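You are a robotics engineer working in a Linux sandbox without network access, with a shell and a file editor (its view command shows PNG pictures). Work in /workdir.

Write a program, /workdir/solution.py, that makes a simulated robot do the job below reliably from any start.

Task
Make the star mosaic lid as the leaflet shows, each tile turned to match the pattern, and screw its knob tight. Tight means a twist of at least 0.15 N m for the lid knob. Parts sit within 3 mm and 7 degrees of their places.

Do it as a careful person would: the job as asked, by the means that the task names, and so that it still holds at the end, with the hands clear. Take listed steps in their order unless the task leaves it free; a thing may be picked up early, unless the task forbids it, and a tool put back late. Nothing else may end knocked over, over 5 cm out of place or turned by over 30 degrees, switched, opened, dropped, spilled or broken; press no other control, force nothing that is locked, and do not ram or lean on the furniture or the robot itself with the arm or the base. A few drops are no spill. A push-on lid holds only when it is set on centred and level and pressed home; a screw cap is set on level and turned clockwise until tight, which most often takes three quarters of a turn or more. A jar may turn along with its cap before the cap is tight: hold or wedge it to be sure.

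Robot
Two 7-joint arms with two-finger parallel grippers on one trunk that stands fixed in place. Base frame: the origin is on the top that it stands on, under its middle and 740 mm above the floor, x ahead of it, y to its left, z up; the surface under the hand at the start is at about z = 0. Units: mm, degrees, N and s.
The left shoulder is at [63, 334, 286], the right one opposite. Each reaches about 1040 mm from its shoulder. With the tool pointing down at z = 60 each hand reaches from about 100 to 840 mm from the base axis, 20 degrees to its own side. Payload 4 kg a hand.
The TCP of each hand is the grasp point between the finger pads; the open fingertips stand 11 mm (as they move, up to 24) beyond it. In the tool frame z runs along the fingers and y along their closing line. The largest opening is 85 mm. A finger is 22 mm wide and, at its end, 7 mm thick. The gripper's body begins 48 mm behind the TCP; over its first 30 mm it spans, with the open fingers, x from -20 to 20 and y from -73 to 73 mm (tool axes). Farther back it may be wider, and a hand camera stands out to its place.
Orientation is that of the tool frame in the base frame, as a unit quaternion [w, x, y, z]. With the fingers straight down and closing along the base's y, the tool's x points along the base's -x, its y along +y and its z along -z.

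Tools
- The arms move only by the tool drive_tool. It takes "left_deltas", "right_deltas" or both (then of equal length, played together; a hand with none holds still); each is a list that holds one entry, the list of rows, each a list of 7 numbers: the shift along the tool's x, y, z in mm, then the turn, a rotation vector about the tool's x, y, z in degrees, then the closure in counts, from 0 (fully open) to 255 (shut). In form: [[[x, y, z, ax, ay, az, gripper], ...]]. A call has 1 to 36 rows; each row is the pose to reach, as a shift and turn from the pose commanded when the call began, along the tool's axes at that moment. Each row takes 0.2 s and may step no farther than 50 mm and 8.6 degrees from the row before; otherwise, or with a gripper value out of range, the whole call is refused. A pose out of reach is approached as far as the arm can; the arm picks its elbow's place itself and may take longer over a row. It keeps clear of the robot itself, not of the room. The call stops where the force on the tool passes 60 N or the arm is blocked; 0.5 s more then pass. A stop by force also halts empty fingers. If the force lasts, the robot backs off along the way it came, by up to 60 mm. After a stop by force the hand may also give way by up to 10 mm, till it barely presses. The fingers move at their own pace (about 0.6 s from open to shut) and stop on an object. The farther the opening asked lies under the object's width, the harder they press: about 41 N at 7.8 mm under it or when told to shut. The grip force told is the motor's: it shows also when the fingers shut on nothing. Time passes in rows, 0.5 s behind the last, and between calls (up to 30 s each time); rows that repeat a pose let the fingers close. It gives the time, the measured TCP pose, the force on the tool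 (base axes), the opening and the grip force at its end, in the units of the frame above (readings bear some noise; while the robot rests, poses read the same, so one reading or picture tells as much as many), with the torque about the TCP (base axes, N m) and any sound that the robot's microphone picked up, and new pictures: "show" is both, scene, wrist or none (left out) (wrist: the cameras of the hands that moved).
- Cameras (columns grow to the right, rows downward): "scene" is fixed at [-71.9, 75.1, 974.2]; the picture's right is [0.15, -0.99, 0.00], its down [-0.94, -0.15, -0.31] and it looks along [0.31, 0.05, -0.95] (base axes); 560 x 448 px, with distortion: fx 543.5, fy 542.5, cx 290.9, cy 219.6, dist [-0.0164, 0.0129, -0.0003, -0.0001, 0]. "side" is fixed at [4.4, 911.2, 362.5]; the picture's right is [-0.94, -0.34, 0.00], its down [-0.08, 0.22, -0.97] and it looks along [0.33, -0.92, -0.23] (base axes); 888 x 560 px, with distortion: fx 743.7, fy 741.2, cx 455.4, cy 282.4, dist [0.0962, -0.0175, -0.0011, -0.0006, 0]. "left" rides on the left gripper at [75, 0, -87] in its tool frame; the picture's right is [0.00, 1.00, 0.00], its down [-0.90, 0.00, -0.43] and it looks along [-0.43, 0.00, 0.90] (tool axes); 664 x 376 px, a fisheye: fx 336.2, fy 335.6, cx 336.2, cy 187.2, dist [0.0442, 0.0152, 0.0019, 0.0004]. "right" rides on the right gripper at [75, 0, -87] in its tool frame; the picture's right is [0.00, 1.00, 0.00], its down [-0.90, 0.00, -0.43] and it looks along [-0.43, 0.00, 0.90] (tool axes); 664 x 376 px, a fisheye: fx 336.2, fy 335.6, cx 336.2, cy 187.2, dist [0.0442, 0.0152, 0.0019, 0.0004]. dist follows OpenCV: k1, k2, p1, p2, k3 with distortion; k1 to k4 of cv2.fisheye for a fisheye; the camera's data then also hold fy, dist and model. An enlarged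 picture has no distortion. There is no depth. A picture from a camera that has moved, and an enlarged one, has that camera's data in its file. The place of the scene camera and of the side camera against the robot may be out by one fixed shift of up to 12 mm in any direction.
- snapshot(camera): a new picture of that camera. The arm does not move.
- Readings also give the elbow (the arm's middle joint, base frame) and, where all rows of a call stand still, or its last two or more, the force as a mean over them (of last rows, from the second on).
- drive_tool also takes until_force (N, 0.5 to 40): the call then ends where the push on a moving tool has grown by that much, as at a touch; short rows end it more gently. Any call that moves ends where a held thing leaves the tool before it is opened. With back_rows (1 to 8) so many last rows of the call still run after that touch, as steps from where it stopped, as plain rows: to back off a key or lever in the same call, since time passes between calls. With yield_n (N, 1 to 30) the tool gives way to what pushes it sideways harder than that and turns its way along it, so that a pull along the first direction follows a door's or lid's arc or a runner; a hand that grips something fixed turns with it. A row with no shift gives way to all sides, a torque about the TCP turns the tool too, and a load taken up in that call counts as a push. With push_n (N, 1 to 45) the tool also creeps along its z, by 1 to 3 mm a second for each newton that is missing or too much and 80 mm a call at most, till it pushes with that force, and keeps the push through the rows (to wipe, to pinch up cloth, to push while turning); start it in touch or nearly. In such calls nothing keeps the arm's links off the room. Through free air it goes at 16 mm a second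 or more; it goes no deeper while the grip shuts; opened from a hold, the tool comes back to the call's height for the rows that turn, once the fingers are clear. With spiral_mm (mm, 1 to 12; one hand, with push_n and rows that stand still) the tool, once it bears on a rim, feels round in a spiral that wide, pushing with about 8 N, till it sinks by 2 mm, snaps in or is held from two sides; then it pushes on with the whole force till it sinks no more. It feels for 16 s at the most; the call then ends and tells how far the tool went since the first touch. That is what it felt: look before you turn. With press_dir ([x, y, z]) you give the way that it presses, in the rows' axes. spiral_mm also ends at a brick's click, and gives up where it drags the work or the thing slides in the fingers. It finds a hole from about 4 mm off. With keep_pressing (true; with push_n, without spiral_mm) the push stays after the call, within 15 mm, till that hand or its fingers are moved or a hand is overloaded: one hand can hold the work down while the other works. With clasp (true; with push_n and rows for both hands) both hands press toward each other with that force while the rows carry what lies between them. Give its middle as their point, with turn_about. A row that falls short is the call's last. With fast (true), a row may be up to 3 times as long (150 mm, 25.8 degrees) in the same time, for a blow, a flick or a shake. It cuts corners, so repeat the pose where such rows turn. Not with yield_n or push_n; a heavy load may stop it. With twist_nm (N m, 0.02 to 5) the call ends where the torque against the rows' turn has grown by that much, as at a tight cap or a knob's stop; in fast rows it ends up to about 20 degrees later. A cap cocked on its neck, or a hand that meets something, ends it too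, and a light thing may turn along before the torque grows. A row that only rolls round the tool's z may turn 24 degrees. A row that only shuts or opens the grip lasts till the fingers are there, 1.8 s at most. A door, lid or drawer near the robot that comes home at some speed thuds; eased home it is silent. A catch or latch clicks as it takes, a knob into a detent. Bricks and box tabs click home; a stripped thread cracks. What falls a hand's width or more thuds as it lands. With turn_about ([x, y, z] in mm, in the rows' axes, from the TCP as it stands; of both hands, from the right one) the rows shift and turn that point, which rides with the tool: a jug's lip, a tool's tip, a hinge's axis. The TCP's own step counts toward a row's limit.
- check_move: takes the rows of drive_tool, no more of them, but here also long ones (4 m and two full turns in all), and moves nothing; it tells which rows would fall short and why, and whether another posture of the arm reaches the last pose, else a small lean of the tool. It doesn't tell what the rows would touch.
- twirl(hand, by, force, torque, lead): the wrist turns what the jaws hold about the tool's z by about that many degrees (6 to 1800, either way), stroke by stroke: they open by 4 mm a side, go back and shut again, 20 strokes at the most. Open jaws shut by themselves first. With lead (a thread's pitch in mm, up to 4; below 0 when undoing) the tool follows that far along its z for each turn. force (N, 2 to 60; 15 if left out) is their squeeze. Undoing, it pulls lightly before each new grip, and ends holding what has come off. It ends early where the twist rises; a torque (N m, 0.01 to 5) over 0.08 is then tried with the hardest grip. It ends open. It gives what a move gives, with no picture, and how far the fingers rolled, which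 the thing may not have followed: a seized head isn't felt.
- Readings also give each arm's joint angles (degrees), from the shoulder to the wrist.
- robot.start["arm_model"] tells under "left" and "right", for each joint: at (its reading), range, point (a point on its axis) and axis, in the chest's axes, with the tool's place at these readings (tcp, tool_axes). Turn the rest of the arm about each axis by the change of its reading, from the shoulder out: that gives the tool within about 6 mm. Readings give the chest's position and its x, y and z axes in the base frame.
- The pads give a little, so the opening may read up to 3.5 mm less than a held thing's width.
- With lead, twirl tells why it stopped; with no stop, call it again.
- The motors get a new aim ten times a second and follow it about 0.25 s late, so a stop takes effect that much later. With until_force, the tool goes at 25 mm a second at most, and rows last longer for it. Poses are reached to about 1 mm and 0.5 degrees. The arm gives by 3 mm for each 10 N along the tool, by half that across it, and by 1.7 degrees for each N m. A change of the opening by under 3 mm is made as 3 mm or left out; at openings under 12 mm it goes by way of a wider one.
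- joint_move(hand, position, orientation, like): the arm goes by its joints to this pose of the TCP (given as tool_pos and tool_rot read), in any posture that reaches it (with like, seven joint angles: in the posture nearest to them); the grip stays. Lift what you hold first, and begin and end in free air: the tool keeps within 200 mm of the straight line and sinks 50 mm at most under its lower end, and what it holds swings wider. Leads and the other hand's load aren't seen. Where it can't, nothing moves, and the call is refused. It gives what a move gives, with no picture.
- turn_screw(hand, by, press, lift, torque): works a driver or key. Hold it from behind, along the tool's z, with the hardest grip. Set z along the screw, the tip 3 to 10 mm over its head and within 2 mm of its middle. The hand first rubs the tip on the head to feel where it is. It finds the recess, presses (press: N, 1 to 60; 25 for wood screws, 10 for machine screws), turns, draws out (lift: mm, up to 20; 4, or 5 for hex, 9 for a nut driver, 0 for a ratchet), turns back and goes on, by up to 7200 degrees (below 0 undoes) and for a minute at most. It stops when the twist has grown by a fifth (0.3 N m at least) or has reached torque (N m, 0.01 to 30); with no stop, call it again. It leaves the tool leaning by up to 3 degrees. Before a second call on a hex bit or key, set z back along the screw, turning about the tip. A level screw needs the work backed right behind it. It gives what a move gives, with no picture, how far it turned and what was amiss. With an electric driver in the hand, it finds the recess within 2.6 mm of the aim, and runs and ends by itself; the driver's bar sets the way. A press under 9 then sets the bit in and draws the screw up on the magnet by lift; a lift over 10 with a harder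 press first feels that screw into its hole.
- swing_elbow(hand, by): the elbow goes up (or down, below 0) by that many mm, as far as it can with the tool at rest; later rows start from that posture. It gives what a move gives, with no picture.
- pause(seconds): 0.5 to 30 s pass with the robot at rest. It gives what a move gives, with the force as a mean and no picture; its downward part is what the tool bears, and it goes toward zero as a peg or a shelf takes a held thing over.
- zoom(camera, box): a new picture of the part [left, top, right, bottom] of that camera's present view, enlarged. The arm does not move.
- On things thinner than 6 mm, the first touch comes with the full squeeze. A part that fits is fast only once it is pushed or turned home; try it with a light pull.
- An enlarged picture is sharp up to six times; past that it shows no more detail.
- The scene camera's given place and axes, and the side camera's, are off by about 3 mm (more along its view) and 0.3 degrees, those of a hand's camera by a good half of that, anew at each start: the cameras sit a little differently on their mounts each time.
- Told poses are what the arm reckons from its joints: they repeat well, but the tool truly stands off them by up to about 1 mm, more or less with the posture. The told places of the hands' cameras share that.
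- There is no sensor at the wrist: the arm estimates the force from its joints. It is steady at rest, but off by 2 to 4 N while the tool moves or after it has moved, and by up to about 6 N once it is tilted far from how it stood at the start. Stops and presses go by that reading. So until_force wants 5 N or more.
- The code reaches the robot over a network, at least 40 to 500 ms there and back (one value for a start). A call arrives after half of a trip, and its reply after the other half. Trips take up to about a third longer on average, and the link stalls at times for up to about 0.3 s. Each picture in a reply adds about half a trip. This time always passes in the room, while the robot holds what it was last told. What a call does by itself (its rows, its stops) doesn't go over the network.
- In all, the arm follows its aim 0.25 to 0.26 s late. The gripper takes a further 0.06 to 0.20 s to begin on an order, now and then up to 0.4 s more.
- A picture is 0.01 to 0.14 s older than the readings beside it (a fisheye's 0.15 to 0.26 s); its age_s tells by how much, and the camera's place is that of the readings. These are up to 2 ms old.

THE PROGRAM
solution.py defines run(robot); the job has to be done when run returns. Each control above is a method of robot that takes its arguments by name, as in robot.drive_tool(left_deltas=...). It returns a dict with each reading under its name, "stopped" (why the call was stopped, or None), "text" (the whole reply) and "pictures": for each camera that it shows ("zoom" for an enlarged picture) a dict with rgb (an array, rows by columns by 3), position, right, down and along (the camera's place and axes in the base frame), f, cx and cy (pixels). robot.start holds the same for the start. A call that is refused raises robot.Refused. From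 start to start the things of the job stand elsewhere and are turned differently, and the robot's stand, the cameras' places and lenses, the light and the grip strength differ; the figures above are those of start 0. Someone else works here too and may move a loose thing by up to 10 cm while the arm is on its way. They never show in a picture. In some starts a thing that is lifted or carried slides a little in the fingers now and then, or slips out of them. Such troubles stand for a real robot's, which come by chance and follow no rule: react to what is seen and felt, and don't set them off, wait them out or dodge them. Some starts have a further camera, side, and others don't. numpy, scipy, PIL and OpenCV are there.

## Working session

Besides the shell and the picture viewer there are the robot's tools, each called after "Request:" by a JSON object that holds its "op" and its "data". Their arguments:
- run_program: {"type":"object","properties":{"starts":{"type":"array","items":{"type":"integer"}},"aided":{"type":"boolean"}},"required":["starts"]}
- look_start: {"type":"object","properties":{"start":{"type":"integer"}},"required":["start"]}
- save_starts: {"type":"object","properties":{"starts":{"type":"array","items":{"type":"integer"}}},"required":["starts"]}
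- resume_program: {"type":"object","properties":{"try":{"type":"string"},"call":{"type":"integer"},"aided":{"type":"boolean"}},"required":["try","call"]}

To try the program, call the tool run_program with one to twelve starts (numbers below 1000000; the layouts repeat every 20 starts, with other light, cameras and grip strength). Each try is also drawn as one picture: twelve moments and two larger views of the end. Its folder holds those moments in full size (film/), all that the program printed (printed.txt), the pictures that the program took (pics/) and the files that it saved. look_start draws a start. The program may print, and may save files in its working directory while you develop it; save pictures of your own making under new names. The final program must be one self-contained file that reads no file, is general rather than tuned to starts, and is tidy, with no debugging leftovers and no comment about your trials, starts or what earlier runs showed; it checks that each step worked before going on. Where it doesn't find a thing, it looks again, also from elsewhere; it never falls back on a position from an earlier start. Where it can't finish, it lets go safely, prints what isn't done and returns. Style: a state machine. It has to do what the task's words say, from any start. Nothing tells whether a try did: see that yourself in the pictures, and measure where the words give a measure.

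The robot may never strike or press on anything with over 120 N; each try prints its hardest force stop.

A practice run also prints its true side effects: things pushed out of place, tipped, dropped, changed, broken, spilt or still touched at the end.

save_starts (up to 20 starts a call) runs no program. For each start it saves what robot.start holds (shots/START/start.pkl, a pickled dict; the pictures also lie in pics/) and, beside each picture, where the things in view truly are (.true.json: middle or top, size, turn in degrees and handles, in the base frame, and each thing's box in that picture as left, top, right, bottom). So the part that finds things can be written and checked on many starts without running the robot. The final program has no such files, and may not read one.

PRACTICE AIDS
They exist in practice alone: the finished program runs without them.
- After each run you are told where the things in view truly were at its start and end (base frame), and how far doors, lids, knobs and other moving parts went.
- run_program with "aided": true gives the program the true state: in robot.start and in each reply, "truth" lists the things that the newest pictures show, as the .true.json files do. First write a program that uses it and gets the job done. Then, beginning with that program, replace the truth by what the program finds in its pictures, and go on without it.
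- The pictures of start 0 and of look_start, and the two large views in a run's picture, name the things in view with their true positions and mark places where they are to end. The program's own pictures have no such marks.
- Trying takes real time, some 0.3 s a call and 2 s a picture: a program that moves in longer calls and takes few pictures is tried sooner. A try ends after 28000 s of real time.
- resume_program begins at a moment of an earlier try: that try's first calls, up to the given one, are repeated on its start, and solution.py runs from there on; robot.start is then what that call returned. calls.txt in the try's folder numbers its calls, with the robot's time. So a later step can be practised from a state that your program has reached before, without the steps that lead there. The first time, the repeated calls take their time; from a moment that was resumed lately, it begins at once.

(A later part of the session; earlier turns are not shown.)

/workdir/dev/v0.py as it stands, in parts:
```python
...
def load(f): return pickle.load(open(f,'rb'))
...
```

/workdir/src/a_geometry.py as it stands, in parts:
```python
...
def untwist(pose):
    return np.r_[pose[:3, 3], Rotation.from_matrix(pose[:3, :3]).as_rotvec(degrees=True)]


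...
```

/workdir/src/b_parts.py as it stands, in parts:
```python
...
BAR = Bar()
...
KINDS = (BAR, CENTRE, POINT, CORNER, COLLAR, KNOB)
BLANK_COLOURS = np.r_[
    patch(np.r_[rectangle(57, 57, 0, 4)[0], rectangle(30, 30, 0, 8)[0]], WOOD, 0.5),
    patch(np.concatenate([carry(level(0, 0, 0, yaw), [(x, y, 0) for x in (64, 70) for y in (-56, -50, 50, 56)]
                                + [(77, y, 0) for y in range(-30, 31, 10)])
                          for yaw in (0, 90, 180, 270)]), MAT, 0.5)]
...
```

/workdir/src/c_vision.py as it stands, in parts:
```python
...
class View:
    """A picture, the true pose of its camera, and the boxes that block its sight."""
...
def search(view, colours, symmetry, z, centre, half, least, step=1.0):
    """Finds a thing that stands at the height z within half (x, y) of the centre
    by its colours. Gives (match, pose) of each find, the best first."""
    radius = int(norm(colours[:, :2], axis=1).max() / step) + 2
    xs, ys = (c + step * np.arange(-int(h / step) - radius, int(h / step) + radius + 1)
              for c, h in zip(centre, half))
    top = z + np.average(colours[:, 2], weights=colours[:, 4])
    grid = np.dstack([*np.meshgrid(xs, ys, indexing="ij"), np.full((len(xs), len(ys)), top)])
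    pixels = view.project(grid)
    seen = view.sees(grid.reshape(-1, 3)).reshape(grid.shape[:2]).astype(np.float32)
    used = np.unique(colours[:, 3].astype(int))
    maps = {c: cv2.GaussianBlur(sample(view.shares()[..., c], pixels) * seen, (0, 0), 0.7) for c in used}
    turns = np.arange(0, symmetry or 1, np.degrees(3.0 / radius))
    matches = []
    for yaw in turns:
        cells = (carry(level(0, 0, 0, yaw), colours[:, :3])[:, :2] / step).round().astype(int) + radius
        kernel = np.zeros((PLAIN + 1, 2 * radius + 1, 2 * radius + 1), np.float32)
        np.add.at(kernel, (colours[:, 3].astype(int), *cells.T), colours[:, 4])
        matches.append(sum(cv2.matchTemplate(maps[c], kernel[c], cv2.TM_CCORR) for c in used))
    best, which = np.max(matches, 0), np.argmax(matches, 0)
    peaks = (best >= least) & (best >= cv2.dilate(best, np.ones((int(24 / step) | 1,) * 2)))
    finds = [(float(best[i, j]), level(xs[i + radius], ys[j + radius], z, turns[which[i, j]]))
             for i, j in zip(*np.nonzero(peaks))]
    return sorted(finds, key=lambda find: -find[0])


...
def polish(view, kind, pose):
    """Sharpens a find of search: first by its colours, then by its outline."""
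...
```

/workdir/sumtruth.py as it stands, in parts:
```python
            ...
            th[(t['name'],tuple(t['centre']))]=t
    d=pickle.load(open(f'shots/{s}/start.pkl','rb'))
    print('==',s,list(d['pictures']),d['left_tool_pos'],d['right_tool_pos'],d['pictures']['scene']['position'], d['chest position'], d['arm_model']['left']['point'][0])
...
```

View /workdir/start0/pics/000_scene.png

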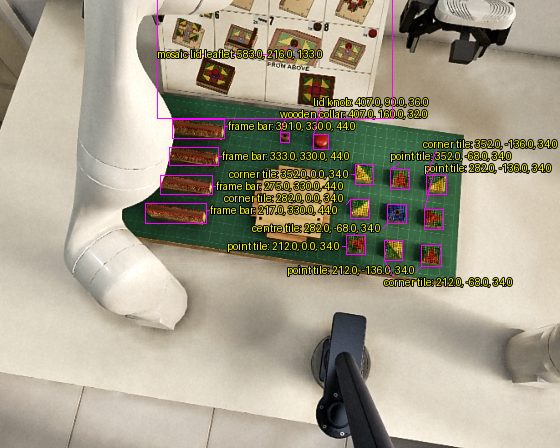

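```bash
cd /workdir && ls runs/002_start3 runs/003_start3 runs/004_start3 runs/005_start3 && cat runs/005_start3/calls.txt | head -20; python3 - <<'E'
import pickle
s=pickle.load(open('shots/0/start.pkl','rb'))
print(s.keys())
print(s['text'][:3000])
print(s['arm_model'])
for k,v in s['pictures'].items():
    print(k,{a:b for a,b in v.items() if a!='rgb'})
E
```

```text
runs/002_start3:
bars.pkl
bars.png
blank.pkl
blank.png
calls.txt
film
film.png
knob.pkl
knob.png
leaf.pkl
leaf.png
pics
printed.txt
solution.py
tiles.pkl
tiles.png
zbars.pkl
zbars.png
zblank.pkl
zblank.png
zknob.pkl
zknob.png
zl0.pkl
zl0.png
zl1.pkl
zl1.png
zl2.pkl
zl2.png
zl3.pkl
zl3.png
zl4.pkl
zl4.png
zl5.pkl
zl5.png
zs.pkl
zs.png
ztiles.pkl
ztiles.png

runs/003_start3:
calls.txt
film
film.png
held_bar.pkl
held_bar.png
pics
printed.txt
s_bar.pkl
s_bar.png
s_bars.pkl
s_bars.png
s_blank.pkl
s_blank.png
s_rack.pkl
s_rack.png
solution.py
zheld_bar.pkl
zheld_bar.png

runs/004_start3:
cal0.pkl
cal0.png
cal1.pkl
cal1.png
cal10.pkl
cal10.png
cal11.pkl
cal11.png
cal12.pkl
cal12.png
cal2.pkl
cal2.png
cal3.pkl
cal3.png
cal4.pkl
cal4.png
cal5.pkl
cal5.png
cal6.pkl
cal6.png
cal7.pkl
cal7.png
cal8.pkl
cal8.png
cal9.pkl
cal9.png
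calls.txt
film
film.png
grip_centre.pkl
grip_centre.png
grip_collar.pkl
grip_collar.png
grip_corner.pkl
grip_corner.png
grip_knob.pkl
grip_knob.png
grip_point.pkl
grip_point.png
held_centre.pkl
held_centre.png
held_collar.pkl
held_collar.png
held_corner.pkl
held_corner.png
held_knob.pkl
held_knob.png
held_point.pkl
held_point.png
over_centre.pkl
over_centre.png
over_collar.pkl
over_collar.png
over_corner.pkl
over_corner.png
over_knob.pkl
over_knob.png
over_point.pkl
over_point.png
pics
pre_centre.pkl
pre_centre.png
pre_collar.pkl
pre_collar.png
pre_corner.pkl
pre_corner.png
pre_knob.pkl
pre_knob.png
pre_point.pkl
pre_point.png
printed.txt
solution.py

runs/005_start3:
calls.txt
film
film.png
log.pkl
pics
printed.txt
solution.py
1 4.4 s drive_tool
2 7.1 s drive_tool
3 8.1 s drive_tool
4 9.2 s pause
5 10.2 s drive_tool
6 11.2 s drive_tool
7 12.2 s drive_tool
8 13.2 s drive_tool
9 14.2 s drive_tool
10 15.2 s drive_tool
11 16.4 s pause
12 17.3 s drive_tool
13 18.3 s drive_tool
14 19.3 s drive_tool
15 20.3 s drive_tool
16 21.1 s drive_tool
17 22.1 s drive_tool
18 23.2 s pause
19 24.2 s drive_tool
20 25.2 s drive_tool
dict_keys(['stopped', 'text', 'clock', 'left_tool_pos', 'left_tool_rot', 'left_wrist_force', 'left_moment', 'left_gripper_width', 'left_finger_force', 'left_joint angles', 'left_elbow', 'right_tool_pos', 'right_tool_rot', 'right_wrist_force', 'right_moment', 'right_gripper_width', 'right_finger_force', 'right_joint angles', 'right_elbow', 'chest position', 'chest axes', 'pictures', 'arm_model'])
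clock: 0.0
left_tool_pos: [468.3, 416.5, 265.2]
left_tool_rot: [0.0, -0.001, 1.0, 0.0]
left_wrist_force: [0.0, 0.0, 0.0]
left_moment: [0.0, 0.0, 0.0]
left_gripper_width: 85.2
left_finger_force: 0.0
left_joint angles: [34.8, 28.7, 71.3, 95.5, -27.9, 76.3, -138.8]
left_elbow: [235.9, 219.9, 652.0]
right_tool_pos: [453.6, -74.7, 298.9]
right_tool_rot: [0.0, 0.0, 1.0, 0.0]
right_wrist_force: [0.0, 0.0, 0.0]
right_moment: [0.0, 0.0, 0.0]
right_gripper_width: 85.2
right_finger_force: 0.1
right_joint angles: [20.7, 23.9, -18.7, 79.0, 7.6, 78.3, 140.6]
right_elbow: [220.0, -276.0, 670.9]
chest position: [-0.3, 0.1, 285.6]
chest axes: [[1.0, 0.0004, 0.0], [-0.0004, 1.0, 0.0], [0.0, 0.0, 1.0]]
{'left': {'at': [34.78, 28.68, 71.35, 95.49, -27.89, 76.34, -138.78], 'range': [[-175.0, 175.0], [-126.0, 126.0], [-175.0, 175.0], [2.0, 145.0], [-175.0, 175.0], [-117.0, 117.0], [-175.0, 175.0]], 'point': [[60.0, 330.0, -128.3], [63.1, 334.4, 0.0], [149.6, 282.0, 184.6], [235.8, 219.7, 366.3], [391.0, 348.8, 314.0], [468.5, 416.6, 289.0], [468.5, 416.4, 121.5]], 'axis': [[0.0, 0.0, -1.0], [0.5704, 0.8213, 0.0], [0.3942, -0.2738, 0.8773], [-0.5003, 0.7368, 0.4548], [0.7297, 0.6415, -0.2367], [-0.6602, 0.7511, 0.0003], [-0.0007, -0.0001, -1.0]], 'slides': [False, False, False, False, False, False, False], 'tcp': [468.4, 416.4, -20.5], 'tool_axes': [[-1.0, -0.0017, 0.0007], [-0.0017, 1.0, -0.0001], [-0.0007, -0.0001, -1.0]]}, 'right': {'at': [20.72, 23.93, -18.65, 78.98, 7.62, 78.3, 140.59], 'range': [[-175.0, 175.0], [-126.0, 126.0], [-175.0, 175.0], [2.0, 145.0], [-175.0, 175.0], [-117.0, 117.0], [-175.0, 175.0]], 'point': [[60.0, -330.0, -128.3], [61.9, -335.0, 0.0], [144.0, -310.8, 192.3], [219.9, -275.6, 385.5], [373.7, -141.0, 344.1], [453.7, -75.0, 322.6], [453.7, -74.8, 155.1]], 'axis':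 [[0.0, 0.0, 1.0], [-0.3539, 0.9353, 0.0], [-0.3794, -0.1435, -0.914], [-0.6087, 0.7827, 0.1297], [-0.7565, -0.6219, 0.2026], [-0.6351, 0.7725, -0.0001], [-0.0003, -0.0001, 1.0]], 'slides': [False, False, False, False, False, False, False], 'tcp': [453.7, -74.8, 13.1], 'tool_axes': [[-1.0, -0.0003, -0.0003], [-0.0003, 1.0, 0.0001], [0.0003, 0.0001, -1.0]]}}
scene {'position': array([-71.9,  75.1, 974.2]), 'right': array([ 0.153 , -0.9882,  0.    ]), 'down': array([-0.9385, -0.1453, -0.3132]), 'along': array([ 0.3095,  0.0479, -0.9497]), 'f': 543.5, 'cx': 290.9, 'cy': 219.6, 'fy': 542.5, 'dist': array([-0.0164,  0.0129, -0.0003, -0.0001,  0.    ]), 'model': 'radial', 'age_s': 0.104}
right {'position': array([378.9, -74.8, 386.2]), 'right': array([ 3.0e-04,  1.0e+00, -2.2e-03]), 'down': array([9.026e-01, 7.000e-04, 4.306e-01]), 'along': array([ 0.4306, -0.0022, -0.9026]), 'f': 336.2, 'cx': 336.2, 'cy': 187.2, 'fy': 335.6, 'dist': array([0.0442, 0.0152, 0.0019, 0.0004]), 'model': 'fisheye', 'age_s': 0.227}
left {'position': array([392.9, 417.1, 352.9]), 'right': array([-0.0011,  1.    , -0.0023]), 'down': array([0.903 , 0.0019, 0.4296]), 'along': array([ 0.4296, -0.0017, -0.903 ]), 'f': 336.2, 'cx': 336.2, 'cy': 187.2, 'fy': 335.6, 'dist': array([0.0442, 0.0152, 0.0019, 0.0004]), 'model': 'fisheye', 'age_s': 0.203}
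side {'position': array([  4.4, 911.2, 362.5]), 'right': array([-0.9415, -0.3371,  0.    ]), 'down': array([-0.0774,  0.216 , -0.9733]), 'along': array([ 0.3281, -0.9163, -0.2295]), 'f': 743.7, 'cx': 455.4, 'cy': 282.4, 'fy': 741.2, 'dist': array([ 0.0962, -0.0175, -0.0011, -0.0006,  0.    ]), 'model': 'radial', 'age_s': 0.116}
```

```bash
cd /workdir && cat dev/mont.py; python3 dev/mont.py pics/m1.png 3 440 runs/002_start3/zl0.png runs/002_start3/zl1.png runs/002_start3/zblank.png runs/003_start3/zheld_bar.png runs/004_start3/over_point.png runs/003_start3/s_bar.png
```

```text
import sys,cv2,numpy as np
def mont(files,out,cols,size=440,gain=1.0):
    ims=[]
    for f in files:
        i=cv2.imread(f) if isinstance(f,str) else f
        if i is None: i=np.zeros((size,size,3),np.uint8)
        s=size/max(i.shape[:2]); i=cv2.resize(i,None,fx=s,fy=s,interpolation=cv2.INTER_AREA)
        ims.append(cv2.copyMakeBorder(i,0,size-i.shape[0],0,size-i.shape[1],0))
    while len(ims)%cols: ims.append(np.zeros_like(ims[0]))
    m=np.vstack([np.hstack(ims[r:r+cols]) for r in range(0,len(ims),cols)])
    cv2.imwrite(out,np.clip(m*gain,0,255).astype(np.uint8))
if __name__=='__main__':
    mont(sys.argv[4:],sys.argv[1],int(sys.argv[2]),int(sys.argv[3]))
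```

View /workdir/pics/m1.png

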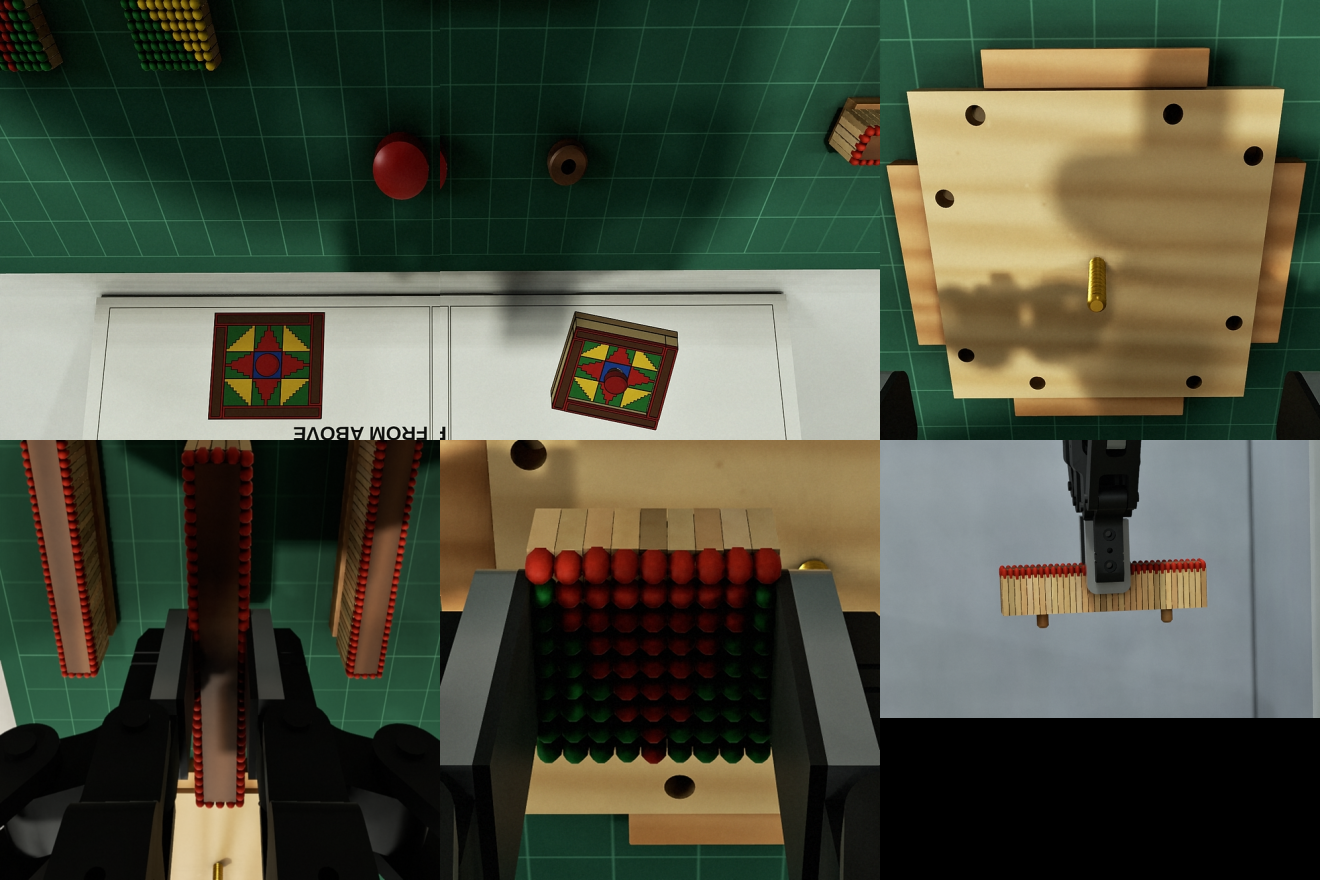

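```bash
cd /workdir && cat src/a_geometry.py src/b_parts.py src/c_vision.py > dev/vis.py && cat > dev/t1.py <<'E'
import sys,pickle,json,time; sys.path.insert(0,'dev')
from vis import *
np.set_printoptions(precision=1,suppress=True,linewidth=160)
for s in range(20):
    st=pickle.load(open(f'shots/{s}/start.pkl','rb'))
    t=time.time()
    f=search(View(st['pictures']['scene']),BLANK_COLOURS,90,39,(400,0),(300,400),0.5,step=2.5)
    print(s,[(round(m,2),*untwist(p)[[0,1,5]].round()) for m,p in f[:3]].__repr__().replace('np.float64',''),round(time.time()-t,2))
for n in ('tiles','bars','knob','blank','zbars','ztiles'):
    d=pickle.load(open(f'runs/002_start3/{n}.pkl','rb')); v=View(d['pic'])
    print(n,v.eye,d['pic']['along'])
    for k in KINDS:
        t=time.time()
        f=search(v,k.colours,k.symmetry,27+k.rest,v.eye[:2]+d['pic']['along'][:2]*150,(150,200),0.5,step=1.5)
        print('  ',k.name,[(round(m,2),*map(int,untwist(p)[[0,1,5]].round())) for m,p in f[:7]],round(time.time()-t,2))
        if k is BAR and n=='zbars':
            for m,p in f[:4]:
                q,e,c=polish(v,k,p); print(untwist(q),e,c)
E
python3 dev/t1.py; python3 dev/mont.py pics/m1.png 3 440 runs/004_start3/pre_centre.png runs/002_start3/tiles.png runs/002_start3/zbars.png
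```

```text
0 [(0.83, (265.0), (125.0), (0.0)), (0.57, (370.0), (308.0), (0.0)), (0.53, (260.0), (328.0), (84.0))] 0.19
1 [(0.8, (268.0), (25.0), (0.0)), (0.64, (375.0), (222.0), (88.0)), (0.64, (345.0), (240.0), (0.0))] 0.14
2 [(0.82, (262.0), (-25.0), (0.0)), (0.63, (370.0), (170.0), (88.0)), (0.63, (368.0), (188.0), (5.0))] 0.13
3 [(0.79, (270.0), (32.0), (0.0)), (0.63, (332.0), (235.0), (0.0)), (0.63, (275.0), (245.0), (0.0))] 0.13
4 [(0.71, (315.0), (28.0), (0.0)), (0.63, (420.0), (235.0), (88.0)), (0.61, (368.0), (235.0), (84.0))] 0.13
5 [(0.72, (328.0), (18.0), (0.0)), (0.61, (335.0), (230.0), (0.0)), (0.61, (382.0), (218.0), (88.0))] 0.13
6 [(0.79, (280.0), (28.0), (0.0)), (0.62, (285.0), (230.0), (0.0)), (0.62, (388.0), (232.0), (88.0))] 0.12
7 [(0.84, (272.0), (18.0), (0.0)), (0.64, (378.0), (225.0), (88.0)), (0.63, (335.0), (225.0), (88.0))] 0.12
8 [(0.76, (265.0), (20.0), (0.0)), (0.62, (270.0), (220.0), (0.0)), (0.62, (328.0), (220.0), (0.0))] 0.13
9 [(0.83, (280.0), (-22.0), (0.0)), (0.64, (338.0), (185.0), (84.0)), (0.62, (280.0), (188.0), (84.0))] 0.12
10 [(0.7, (262.0), (75.0), (0.0)), (0.64, (318.0), (275.0), (88.0)), (0.63, (258.0), (275.0), (88.0))] 0.12
11 [(0.72, (268.0), (25.0), (0.0)), (0.61, (372.0), (222.0), (88.0)), (0.6, (370.0), (240.0), (5.0))] 0.13
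12 [(0.69, (322.0), (70.0), (70.0)), (0.62, (328.0), (270.0), (0.0)), (0.62, (385.0), (272.0), (0.0))] 0.13
13 [(0.78, (275.0), (30.0), (0.0)), (0.67, (380.0), (238.0), (88.0)), (0.63, (325.0), (230.0), (88.0))] 0.13
14 [(0.78, (272.0), (28.0), (0.0)), (0.64, (380.0), (238.0), (88.0)), (0.61, (280.0), (240.0), (0.0))] 0.12
15 [(0.81, (270.0), (78.0), (0.0)), (0.62, (378.0), (275.0), (88.0)), (0.62, (375.0), (290.0), (5.0))] 0.12
16 [(0.73, (315.0), (-22.0), (0.0)), (0.61, (320.0), (180.0), (0.0)), (0.59, (382.0), (165.0), (65.0))] 0.13
17 [(0.72, (275.0), (15.0), (0.0)), (0.6, (382.0), (215.0), (88.0)), (0.6, (340.0), (222.0), (0.0))] 0.13
18 [(0.73, (328.0), (-20.0), (0.0)), (0.67, (438.0), (192.0), (88.0)), (0.62, (382.0), (190.0), (84.0))] 0.12
19 [(0.8, (275.0), (28.0), (0.0)), (0.62, (338.0), (230.0), (0.0)), (0.62, (278.0), (230.0), (0.0))] 0.12
tiles [ 206.6 -167.2  217.3] [ 0.4 -0.  -0.9]
   frame bar [] 0.26
   centre tile [(0.84, 284, -171, 81)] 0.03
   point tile [(0.81, 353, -171, 0), (0.8, 284, -237, -87), (0.79, 215, -103, 91), (0.79, 215, -237, 0)] 0.08
   corner tile [(0.9, 284, -103, 0), (0.83, 215, -169, 91), (0.81, 351, -234, 0), (0.79, 350, -108, -87)] 0.08
   collar [(0.66, 248, -49, 0), (0.65, 299, -49, 0), (0.63, 221, -39, 0), (0.62, 323, -37, 0), (0.62, 209, -12, 0), (0.61, 338, -10, 0), (0.6, 273, -49, 0)] 0.02
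   knob [(0.79, 213, -108, 0), (0.79, 282, -232, 0), (0.77, 212, -237, 0), (0.76, 347, -169, 0), (0.72, 392, -18, 0)] 0.01
bars [225.1 229.6 237.8] [ 0.4  0.  -0.9]
   frame bar [(0.69, 332, 227, 88), (0.68, 273, 227, 88), (0.67, 390, 227, 88), (0.59, 216, 227, 88)] 0.26
   centre tile [] 0.02
   point tile [] 0.08
   corner tile [] 0.08
   collar [(0.92, 404, 57, 0), (0.7, 413, 177, 0), (0.69, 347, 177, 0), (0.68, 281, 177, 0), (0.68, 296, 92, 0), (0.67, 327, 269, 0), (0.67, 414, 276, 0)] 0.01
   knob [(0.56, 401, 270, 0), (0.54, 339, 272, 0), (0.52, 276, 273, 0), (0.51, 402, 182, 0), (0.5, 338, 227, 0)] 0.01
knob [324.3  24.3 217.6] [ 0.4 -0.  -0.9]
   frame bar [(0.62, 391, 199, 88), (0.53, 334, 175, 88)] 0.26
   centre tile [(0.52, 286, -170, 10)] 0.02
   point tile [(0.74, 355, -168, 0), (0.57, 409, -17, -87)] 0.08
   corner tile [(0.86, 355, -101, -87)] 0.08
   collar [(0.92, 407, 55, 0), (0.8, 334, 177, 0), (0.77, 388, 177, 0), (0.65, 340, 49, 0), (0.63, 340, -5, 0), (0.59, 334, 222, 0), (0.58, 346, -155, 0)] 0.01
   knob [(0.93, 404, -11, 0), (0.75, 350, -167, 0), (0.68, 539, 111, 0), (0.58, 338, 193, 0), (0.57, 395, 193, 0)] 0.01
blank [197.8  25.1 217.6] [ 0.4 -0.  -0.9]
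   frame bar [(0.71, 332, 224, 88), (0.63, 275, 200, 88), (0.63, 389, 224, 88), (0.62, 375, 218, 88), (0.52, 218, 182, 88)] 0.26
   centre tile [(0.88, 284, -167, 0)] 0.03
   point tile [(0.78, 215, -100, 91), (0.75, 353, -167, 0), (0.58, 402, -14, -57)] 0.08
   corner tile [(0.91, 284, -100, 0), (0.89, 215, -167, 91), (0.58, 350, -106, -87)] 0.08
   collar [(0.89, 402, 56, 0), (0.81, 218, 178, 0), (0.76, 273, 178, 0), (0.71, 329, 178, 0), (0.68, 327, 76, 0), (0.68, 209, 49, 0), (0.67, 248, 88, 0)] 0.01
   knob [(0.97, 399, -10, 0), (0.75, 215, -101, 0), (0.75, 347, -164, 0), (0.58, 342, 194, 0), (0.57, 281, 194, 0), (0.55, 218, 194, 0), (0.55, 399, 209, 0)] 0.01
zbars [225.1 229.7 237.9] [ 0.4  0.  -0.9]
   frame bar [(0.79, 335, 228, 88), (0.7, 276, 228, 88)] 0.29
[334.2 228.2  36.8  -0.1  -0.1  89.9] 0.7584119099377707 0.9877624873833329
[275.9 228.2  36.5  -0.2  -0.2  90. ] 0.8306662372378523 0.9653844705002531
   centre tile [] 0.02
   point tile [] 0.08
   corner tile [] 0.08
   collar [(0.67, 329, 270, 0), (0.67, 276, 276, 0), (0.65, 276, 179, 0), (0.65, 390, 273, 0), (0.64, 332, 183, 0), (0.64, 390, 183, 0), (0.63, 350, 179, 0)] 0.01
   knob [(0.57, 342, 275, 0), (0.54, 342, 180, 0), (0.53, 278, 275, 0), (0.53, 342, 231, 0), (0.52, 342, 255, 0), (0.52, 278, 176, 0)] 0.01
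ztiles [ 206.6 -167.2  217.3] [ 0.4 -0.  -0.9]
   frame bar [] 0.27
   centre tile [(0.88, 284, -171, 0)] 0.02
   point tile [(0.69, 284, -237, -87), (0.68, 351, -171, 0)] 0.08
   corner tile [(0.8, 284, -103, 0), (0.78, 215, -171, 91), (0.64, 348, -109, -87), (0.63, 348, -231, -6)] 0.08
   collar [(0.55, 339, -226, 0), (0.54, 338, -114, 0), (0.52, 330, -177, 0), (0.51, 330, -163, 0), (0.51, 273, -226, 0)] 0.01
   knob [(0.75, 345, -172, 0), (0.73, 284, -232, 0), (0.59, 219, -114, 0)] 0.01
```

View /workdir/pics/m1.png

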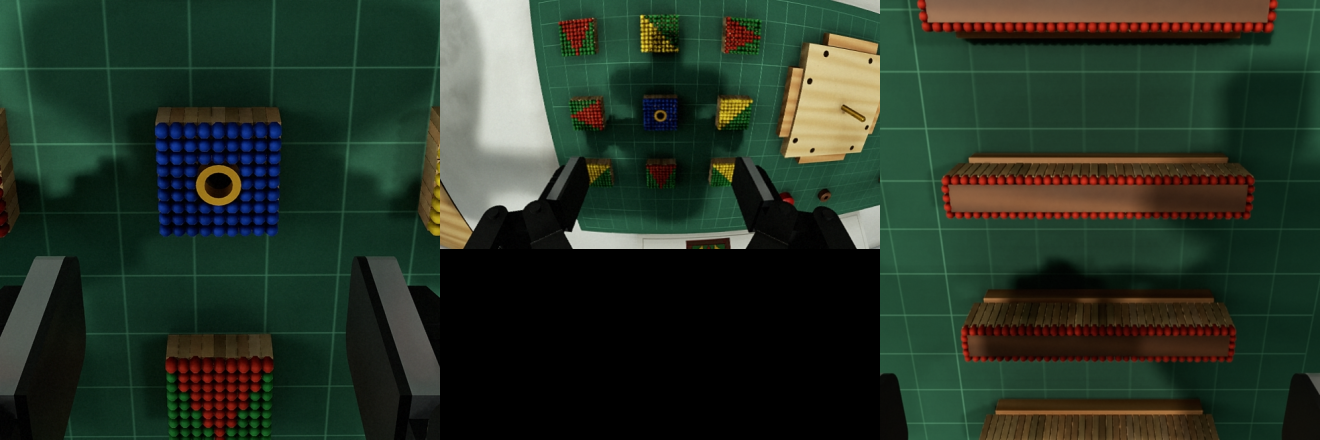

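```bash
cd /workdir && df -h . | tail -1; du -sh runs/*; ls runs/004_start3/pics | head -8; cat runs/004_start3/pics/$(ls runs/004_start3/pics | grep json | sed -n 6p); head -5 runs/004_start3/calls.txt; cut -c1-220 runs/004_start3/printed.txt | head -14
python3 - <<'E'
import re
p='/workdir/src/c_vision.py'
s=open(p).read()
s=s.replace("""        matches.append(sum(cv2.matchTemplate(maps[c], kernel[c], cv2.TM_CCORR) for c in used))
""","""        parts = [(cv2.matchTemplate(maps[c], kernel[c], cv2.TM_CCORR), kernel[c].sum()) for c in used]
        matches.append(np.prod([np.maximum(found / weight, 0.01) ** weight for found, weight in parts], 0))
""")
open(p,'w').write(s)
E
cat src/a_geometry.py src/b_parts.py src/c_vision.py > dev/vis.py; python3 dev/t1.py | cut -c1-170 | sed -n '1,4p;11,13p;19,50p'
```

```text
/dev/vda        252G  1.9G   80G   3% /
39M	runs/002_start3
20M	runs/003_start3
88M	runs/004_start13
78M	runs/004_start15
78M	runs/004_start17
85M	runs/004_start3
5.4M	runs/005_start3
000_left.json
000_left.png
000_right.json
000_right.png
000_scene.json
000_scene.png
000_side.json
000_side.png
{"position": [197.2, 24.6, 274.3], "right": [0.005, 1.0, 0.0016], "down": [0.902, -0.0052, 0.4318], "along": [0.4318, -0.0007, -0.902], "f": 575.8, "cx": 334.5, "cy": 360.0, "age_s": 0.217}1 3.8 s drive_tool
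2 6.8 s drive_tool
3 6.9 s zoom
4 8.2 s drive_tool
5 8.3 s zoom
(6.8, [271.9, 24.9, 111.6], [0.001, 0.003, 1.0, 0.0], [-0.4, -0.8, 0.3], 85.1, 0.1, [21.4, 44.2, -59.7, 107.8, 46.4, 56.4, 77.3], None)
(8.2, [272.5, 24.5, 187.0], [0.001, 0.003, 1.0, 0.001], [-0.3, -0.7, -0.3], 85.1, 0.1, [17.3, 38.1, -66.3, 101.9, 38.3, 65.9, 83.9], None)
(10.4, [272.7, 25.0, 112.4], [0.001, 0.385, 0.923, 0.001], [-0.1, -1.2, 0.8], 85.1, 0.0, [27.3, 38.1, -47.6, 108.0, 36.5, 50.1, 41.5], None)
(12.6, [272.5, 25.2, 112.6], [-0.001, 0.708, 0.706, 0.0], [-0.5, -0.4, -0.2], 85.1, 0.1, [33.9, 34.2, -36.3, 108.1, 27.2, 46.5, 5.2], None)
(14.7, [272.6, 25.1, 112.1], [-0.002, 0.925, 0.381, 0.0], [-0.3, 0.0, 0.8], 85.1, 0.0, [42.2, 31.2, -23.5, 108.5, 17.2, 43.7, -30.4], None)
(16.9, [272.5, 25.7, 112.7], [-0.001, 1.0, 0.0, -0.002], [1.2, -1.4, 1.4], 85.1, 0.0, [51.0, 29.5, -10.9, 108.6, 7.6, 42.7, -66.1], None)
(18.3, [272.7, 24.8, 187.4], [-0.001, 1.0, 0.0, -0.002], [0.6, 0.1, 0.1], 85.1, 0.0, [49.8, 22.4, -12.1, 102.8, 5.3, 55.3, -64.0], None)
(21.7, [302.1, 55.2, 111.7], [-0.001, 0.707, 0.707, -0.001], [0.4, -0.9, 1.0], 85.1, 0.0, [36.0, 37.7, -33.3, 100.1, 25.8, 50.1, 9.3], None)
(25.1, [302.5, 54.8, 112.0], [0.0, 0.002, 1.0, 0.002], [0.9, -1.5, 1.4], 85.1, 0.0, [24.2, 46.0, -55.4, 99.8, 44.0, 58.4, 83.7], None)
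(26.6, [272.2, 25.5, 137.3], [-0.174, 0.002, 0.985, 0.001], [0.8, -0.2, 0.5], 85.1, 0.0, [12.6, 52.6, -64.6, 94.8, 29.6, 68.2, 97.7], None)
(28.8, [272.0, 25.3, 137.5], [0.173, 0.001, 0.985, 0.0], [-0.9, -0.3, -0.2], 85.1, 0.1, [39.0, 33.0, -48.2, 115.2, 57.3, 55.2, 58.1], None)
(30.4, [272.4, 24.9, 112.0], [0.002, 0.0, 1.0, 0.0], [0.2, -1.1, -0.1], 85.1, 0.0, [22.9, 42.3, -56.3, 107.8, 43.6, 54.5, 80.2], None)
centre (35.8, [281.8, -167.9, 57.9], [0.001, 0.0, 1.0, 0.0], [-0.2, 0.3, 1.3], 30.0, 41.9, [-1.7, 36.8, -52.1, 135.9, 58.5, 33.9, 82.4], None)
centre (37.5, [281.8, -168.0, 99.8], [0.001, 0.0, 1.0, 0.0], [-0.4, -0.7, -0.4], 30.0, 42.5, [-10.0, 32.4, -62.6, 133.1, 46.9, 40.8, 92.6], None)
0 [(0.83, (265.0), (125.0), (0.0)), (0.53, (372.0), (310.0), (5.0)), (0.53, (258.0), (332.0), (88.0))] 0.13
1 [(0.8, (268.0), (25.0), (0.0)), (0.63, (345.0), (240.0), (0.0)), (0.62, (320.0), (222.0), (88.0))] 0.11
2 [(0.82, (262.0), (-25.0), (0.0)), (0.61, (330.0), (188.0), (0.0)), (0.61, (272.0), (188.0), (0.0))] 0.12
3 [(0.79, (270.0), (32.0), (0.0)), (0.61, (332.0), (248.0), (0.0)), (0.6, (275.0), (245.0), (0.0))] 0.11
10 [(0.69, (262.0), (75.0), (0.0)), (0.64, (318.0), (275.0), (88.0)), (0.62, (342.0), (292.0), (0.0))] 0.11
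11 [(0.72, (268.0), (25.0), (0.0)), (0.58, (330.0), (240.0), (0.0)), (0.58, (272.0), (240.0), (0.0))] 0.12
12 [(0.69, (322.0), (70.0), (0.0)), (0.6, (385.0), (285.0), (0.0)), (0.59, (328.0), (270.0), (0.0))] 0.11
18 [(0.72, (328.0), (-20.0), (0.0)), (0.61, (438.0), (192.0), (88.0)), (0.6, (382.0), (190.0), (84.0))] 0.11
19 [(0.8, (275.0), (28.0), (0.0)), (0.6, (338.0), (230.0), (0.0)), (0.59, (338.0), (242.0), (0.0))] 0.11
tiles [ 206.6 -167.2  217.3] [ 0.4 -0.  -0.9]
   frame bar [] 0.23
   centre tile [(0.84, 284, -171, 81)] 0.02
   point tile [(0.81, 353, -171, 0), (0.78, 284, -237, -87), (0.78, 215, -103, 91), (0.78, 215, -237, 0)] 0.08
   corner tile [(0.9, 284, -103, 0), (0.81, 215, -169, 91), (0.8, 351, -234, 0), (0.78, 350, -108, -87)] 0.08
   collar [(0.62, 221, -39, 0), (0.62, 246, -51, 0), (0.62, 299, -49, 0), (0.61, 324, -37, 0), (0.6, 209, -12, 0), (0.59, 338, -10, 0), (0.54, 207, 32, 0)] 0.01
   knob [(0.79, 282, -232, 0), (0.79, 213, -108, 0), (0.77, 212, -237, 0), (0.76, 347, -169, 0), (0.69, 392, -18, 0)] 0.01
bars [225.1 229.6 237.8] [ 0.4  0.  -0.9]
   frame bar [(0.65, 332, 227, 88), (0.63, 273, 227, 88), (0.62, 390, 227, 88), (0.57, 216, 227, 88)] 0.23
   centre tile [] 0.02
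   point tile [] 0.08
   corner tile [] 0.08
   collar [(0.92, 404, 57, 0), (0.69, 413, 174, 0), (0.68, 281, 177, 0), (0.68, 347, 177, 0), (0.66, 414, 278, 0), (0.64, 297, 92, 0), (0.63, 282, 276, 0)] 0.01
   knob [(0.51, 401, 270, 0)] 0.01
knob [324.3  24.3 217.6] [ 0.4 -0.  -0.9]
   frame bar [(0.58, 391, 199, 88)] 0.23
   centre tile [(0.51, 286, -170, 10)] 0.02
   point tile [(0.73, 355, -168, 0)] 0.08
   corner tile [(0.85, 355, -101, -87)] 0.08
   collar [(0.92, 407, 55, 0), (0.8, 334, 177, 0), (0.77, 388, 177, 0), (0.62, 340, 49, 0), (0.61, 340, -5, 0), (0.58, 346, -155, 0), (0.58, 334, 222, 0)] 0.01
   knob [(0.93, 404, -11, 0), (0.75, 350, -167, 0), (0.64, 539, 111, 0), (0.52, 338, 193, 0), (0.52, 395, 193, 0)] 0.01
blank [197.8  25.1 217.6] [ 0.4 -0.  -0.9]
   frame bar [(0.68, 332, 224, 88), (0.59, 275, 202, 88), (0.58, 389, 224, 88), (0.56, 275, 224, 93)] 0.23
   centre tile [(0.88, 284, -167, 0)] 0.02
   point tile [(0.78, 215, -100, 91), (0.74, 353, -167, 0)] 0.08
   corner tile [(0.91, 284, -100, 0), (0.88, 215, -167, 91), (0.53, 350, -106, -87)] 0.08
   collar [(0.89, 402, 56, 0), (0.8, 218, 178, 0), (0.75, 273, 178, 0), (0.7, 329, 178, 0), (0.66, 327, 76, 0), (0.64, 209, 50, 0), (0.63, 246, 88, 0)] 0.01
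   knob [(0.97, 399, -10, 0), (0.75, 215, -101, 0), (0.75, 347, -164, 0), (0.53, 342, 194, 0), (0.51, 281, 194, 0)] 0.01
zbars [225.1 229.7 237.9] [ 0.4  0.  -0.9]
   frame bar [(0.78, 335, 228, 88), (0.66, 276, 228, 88)] 0.26
```

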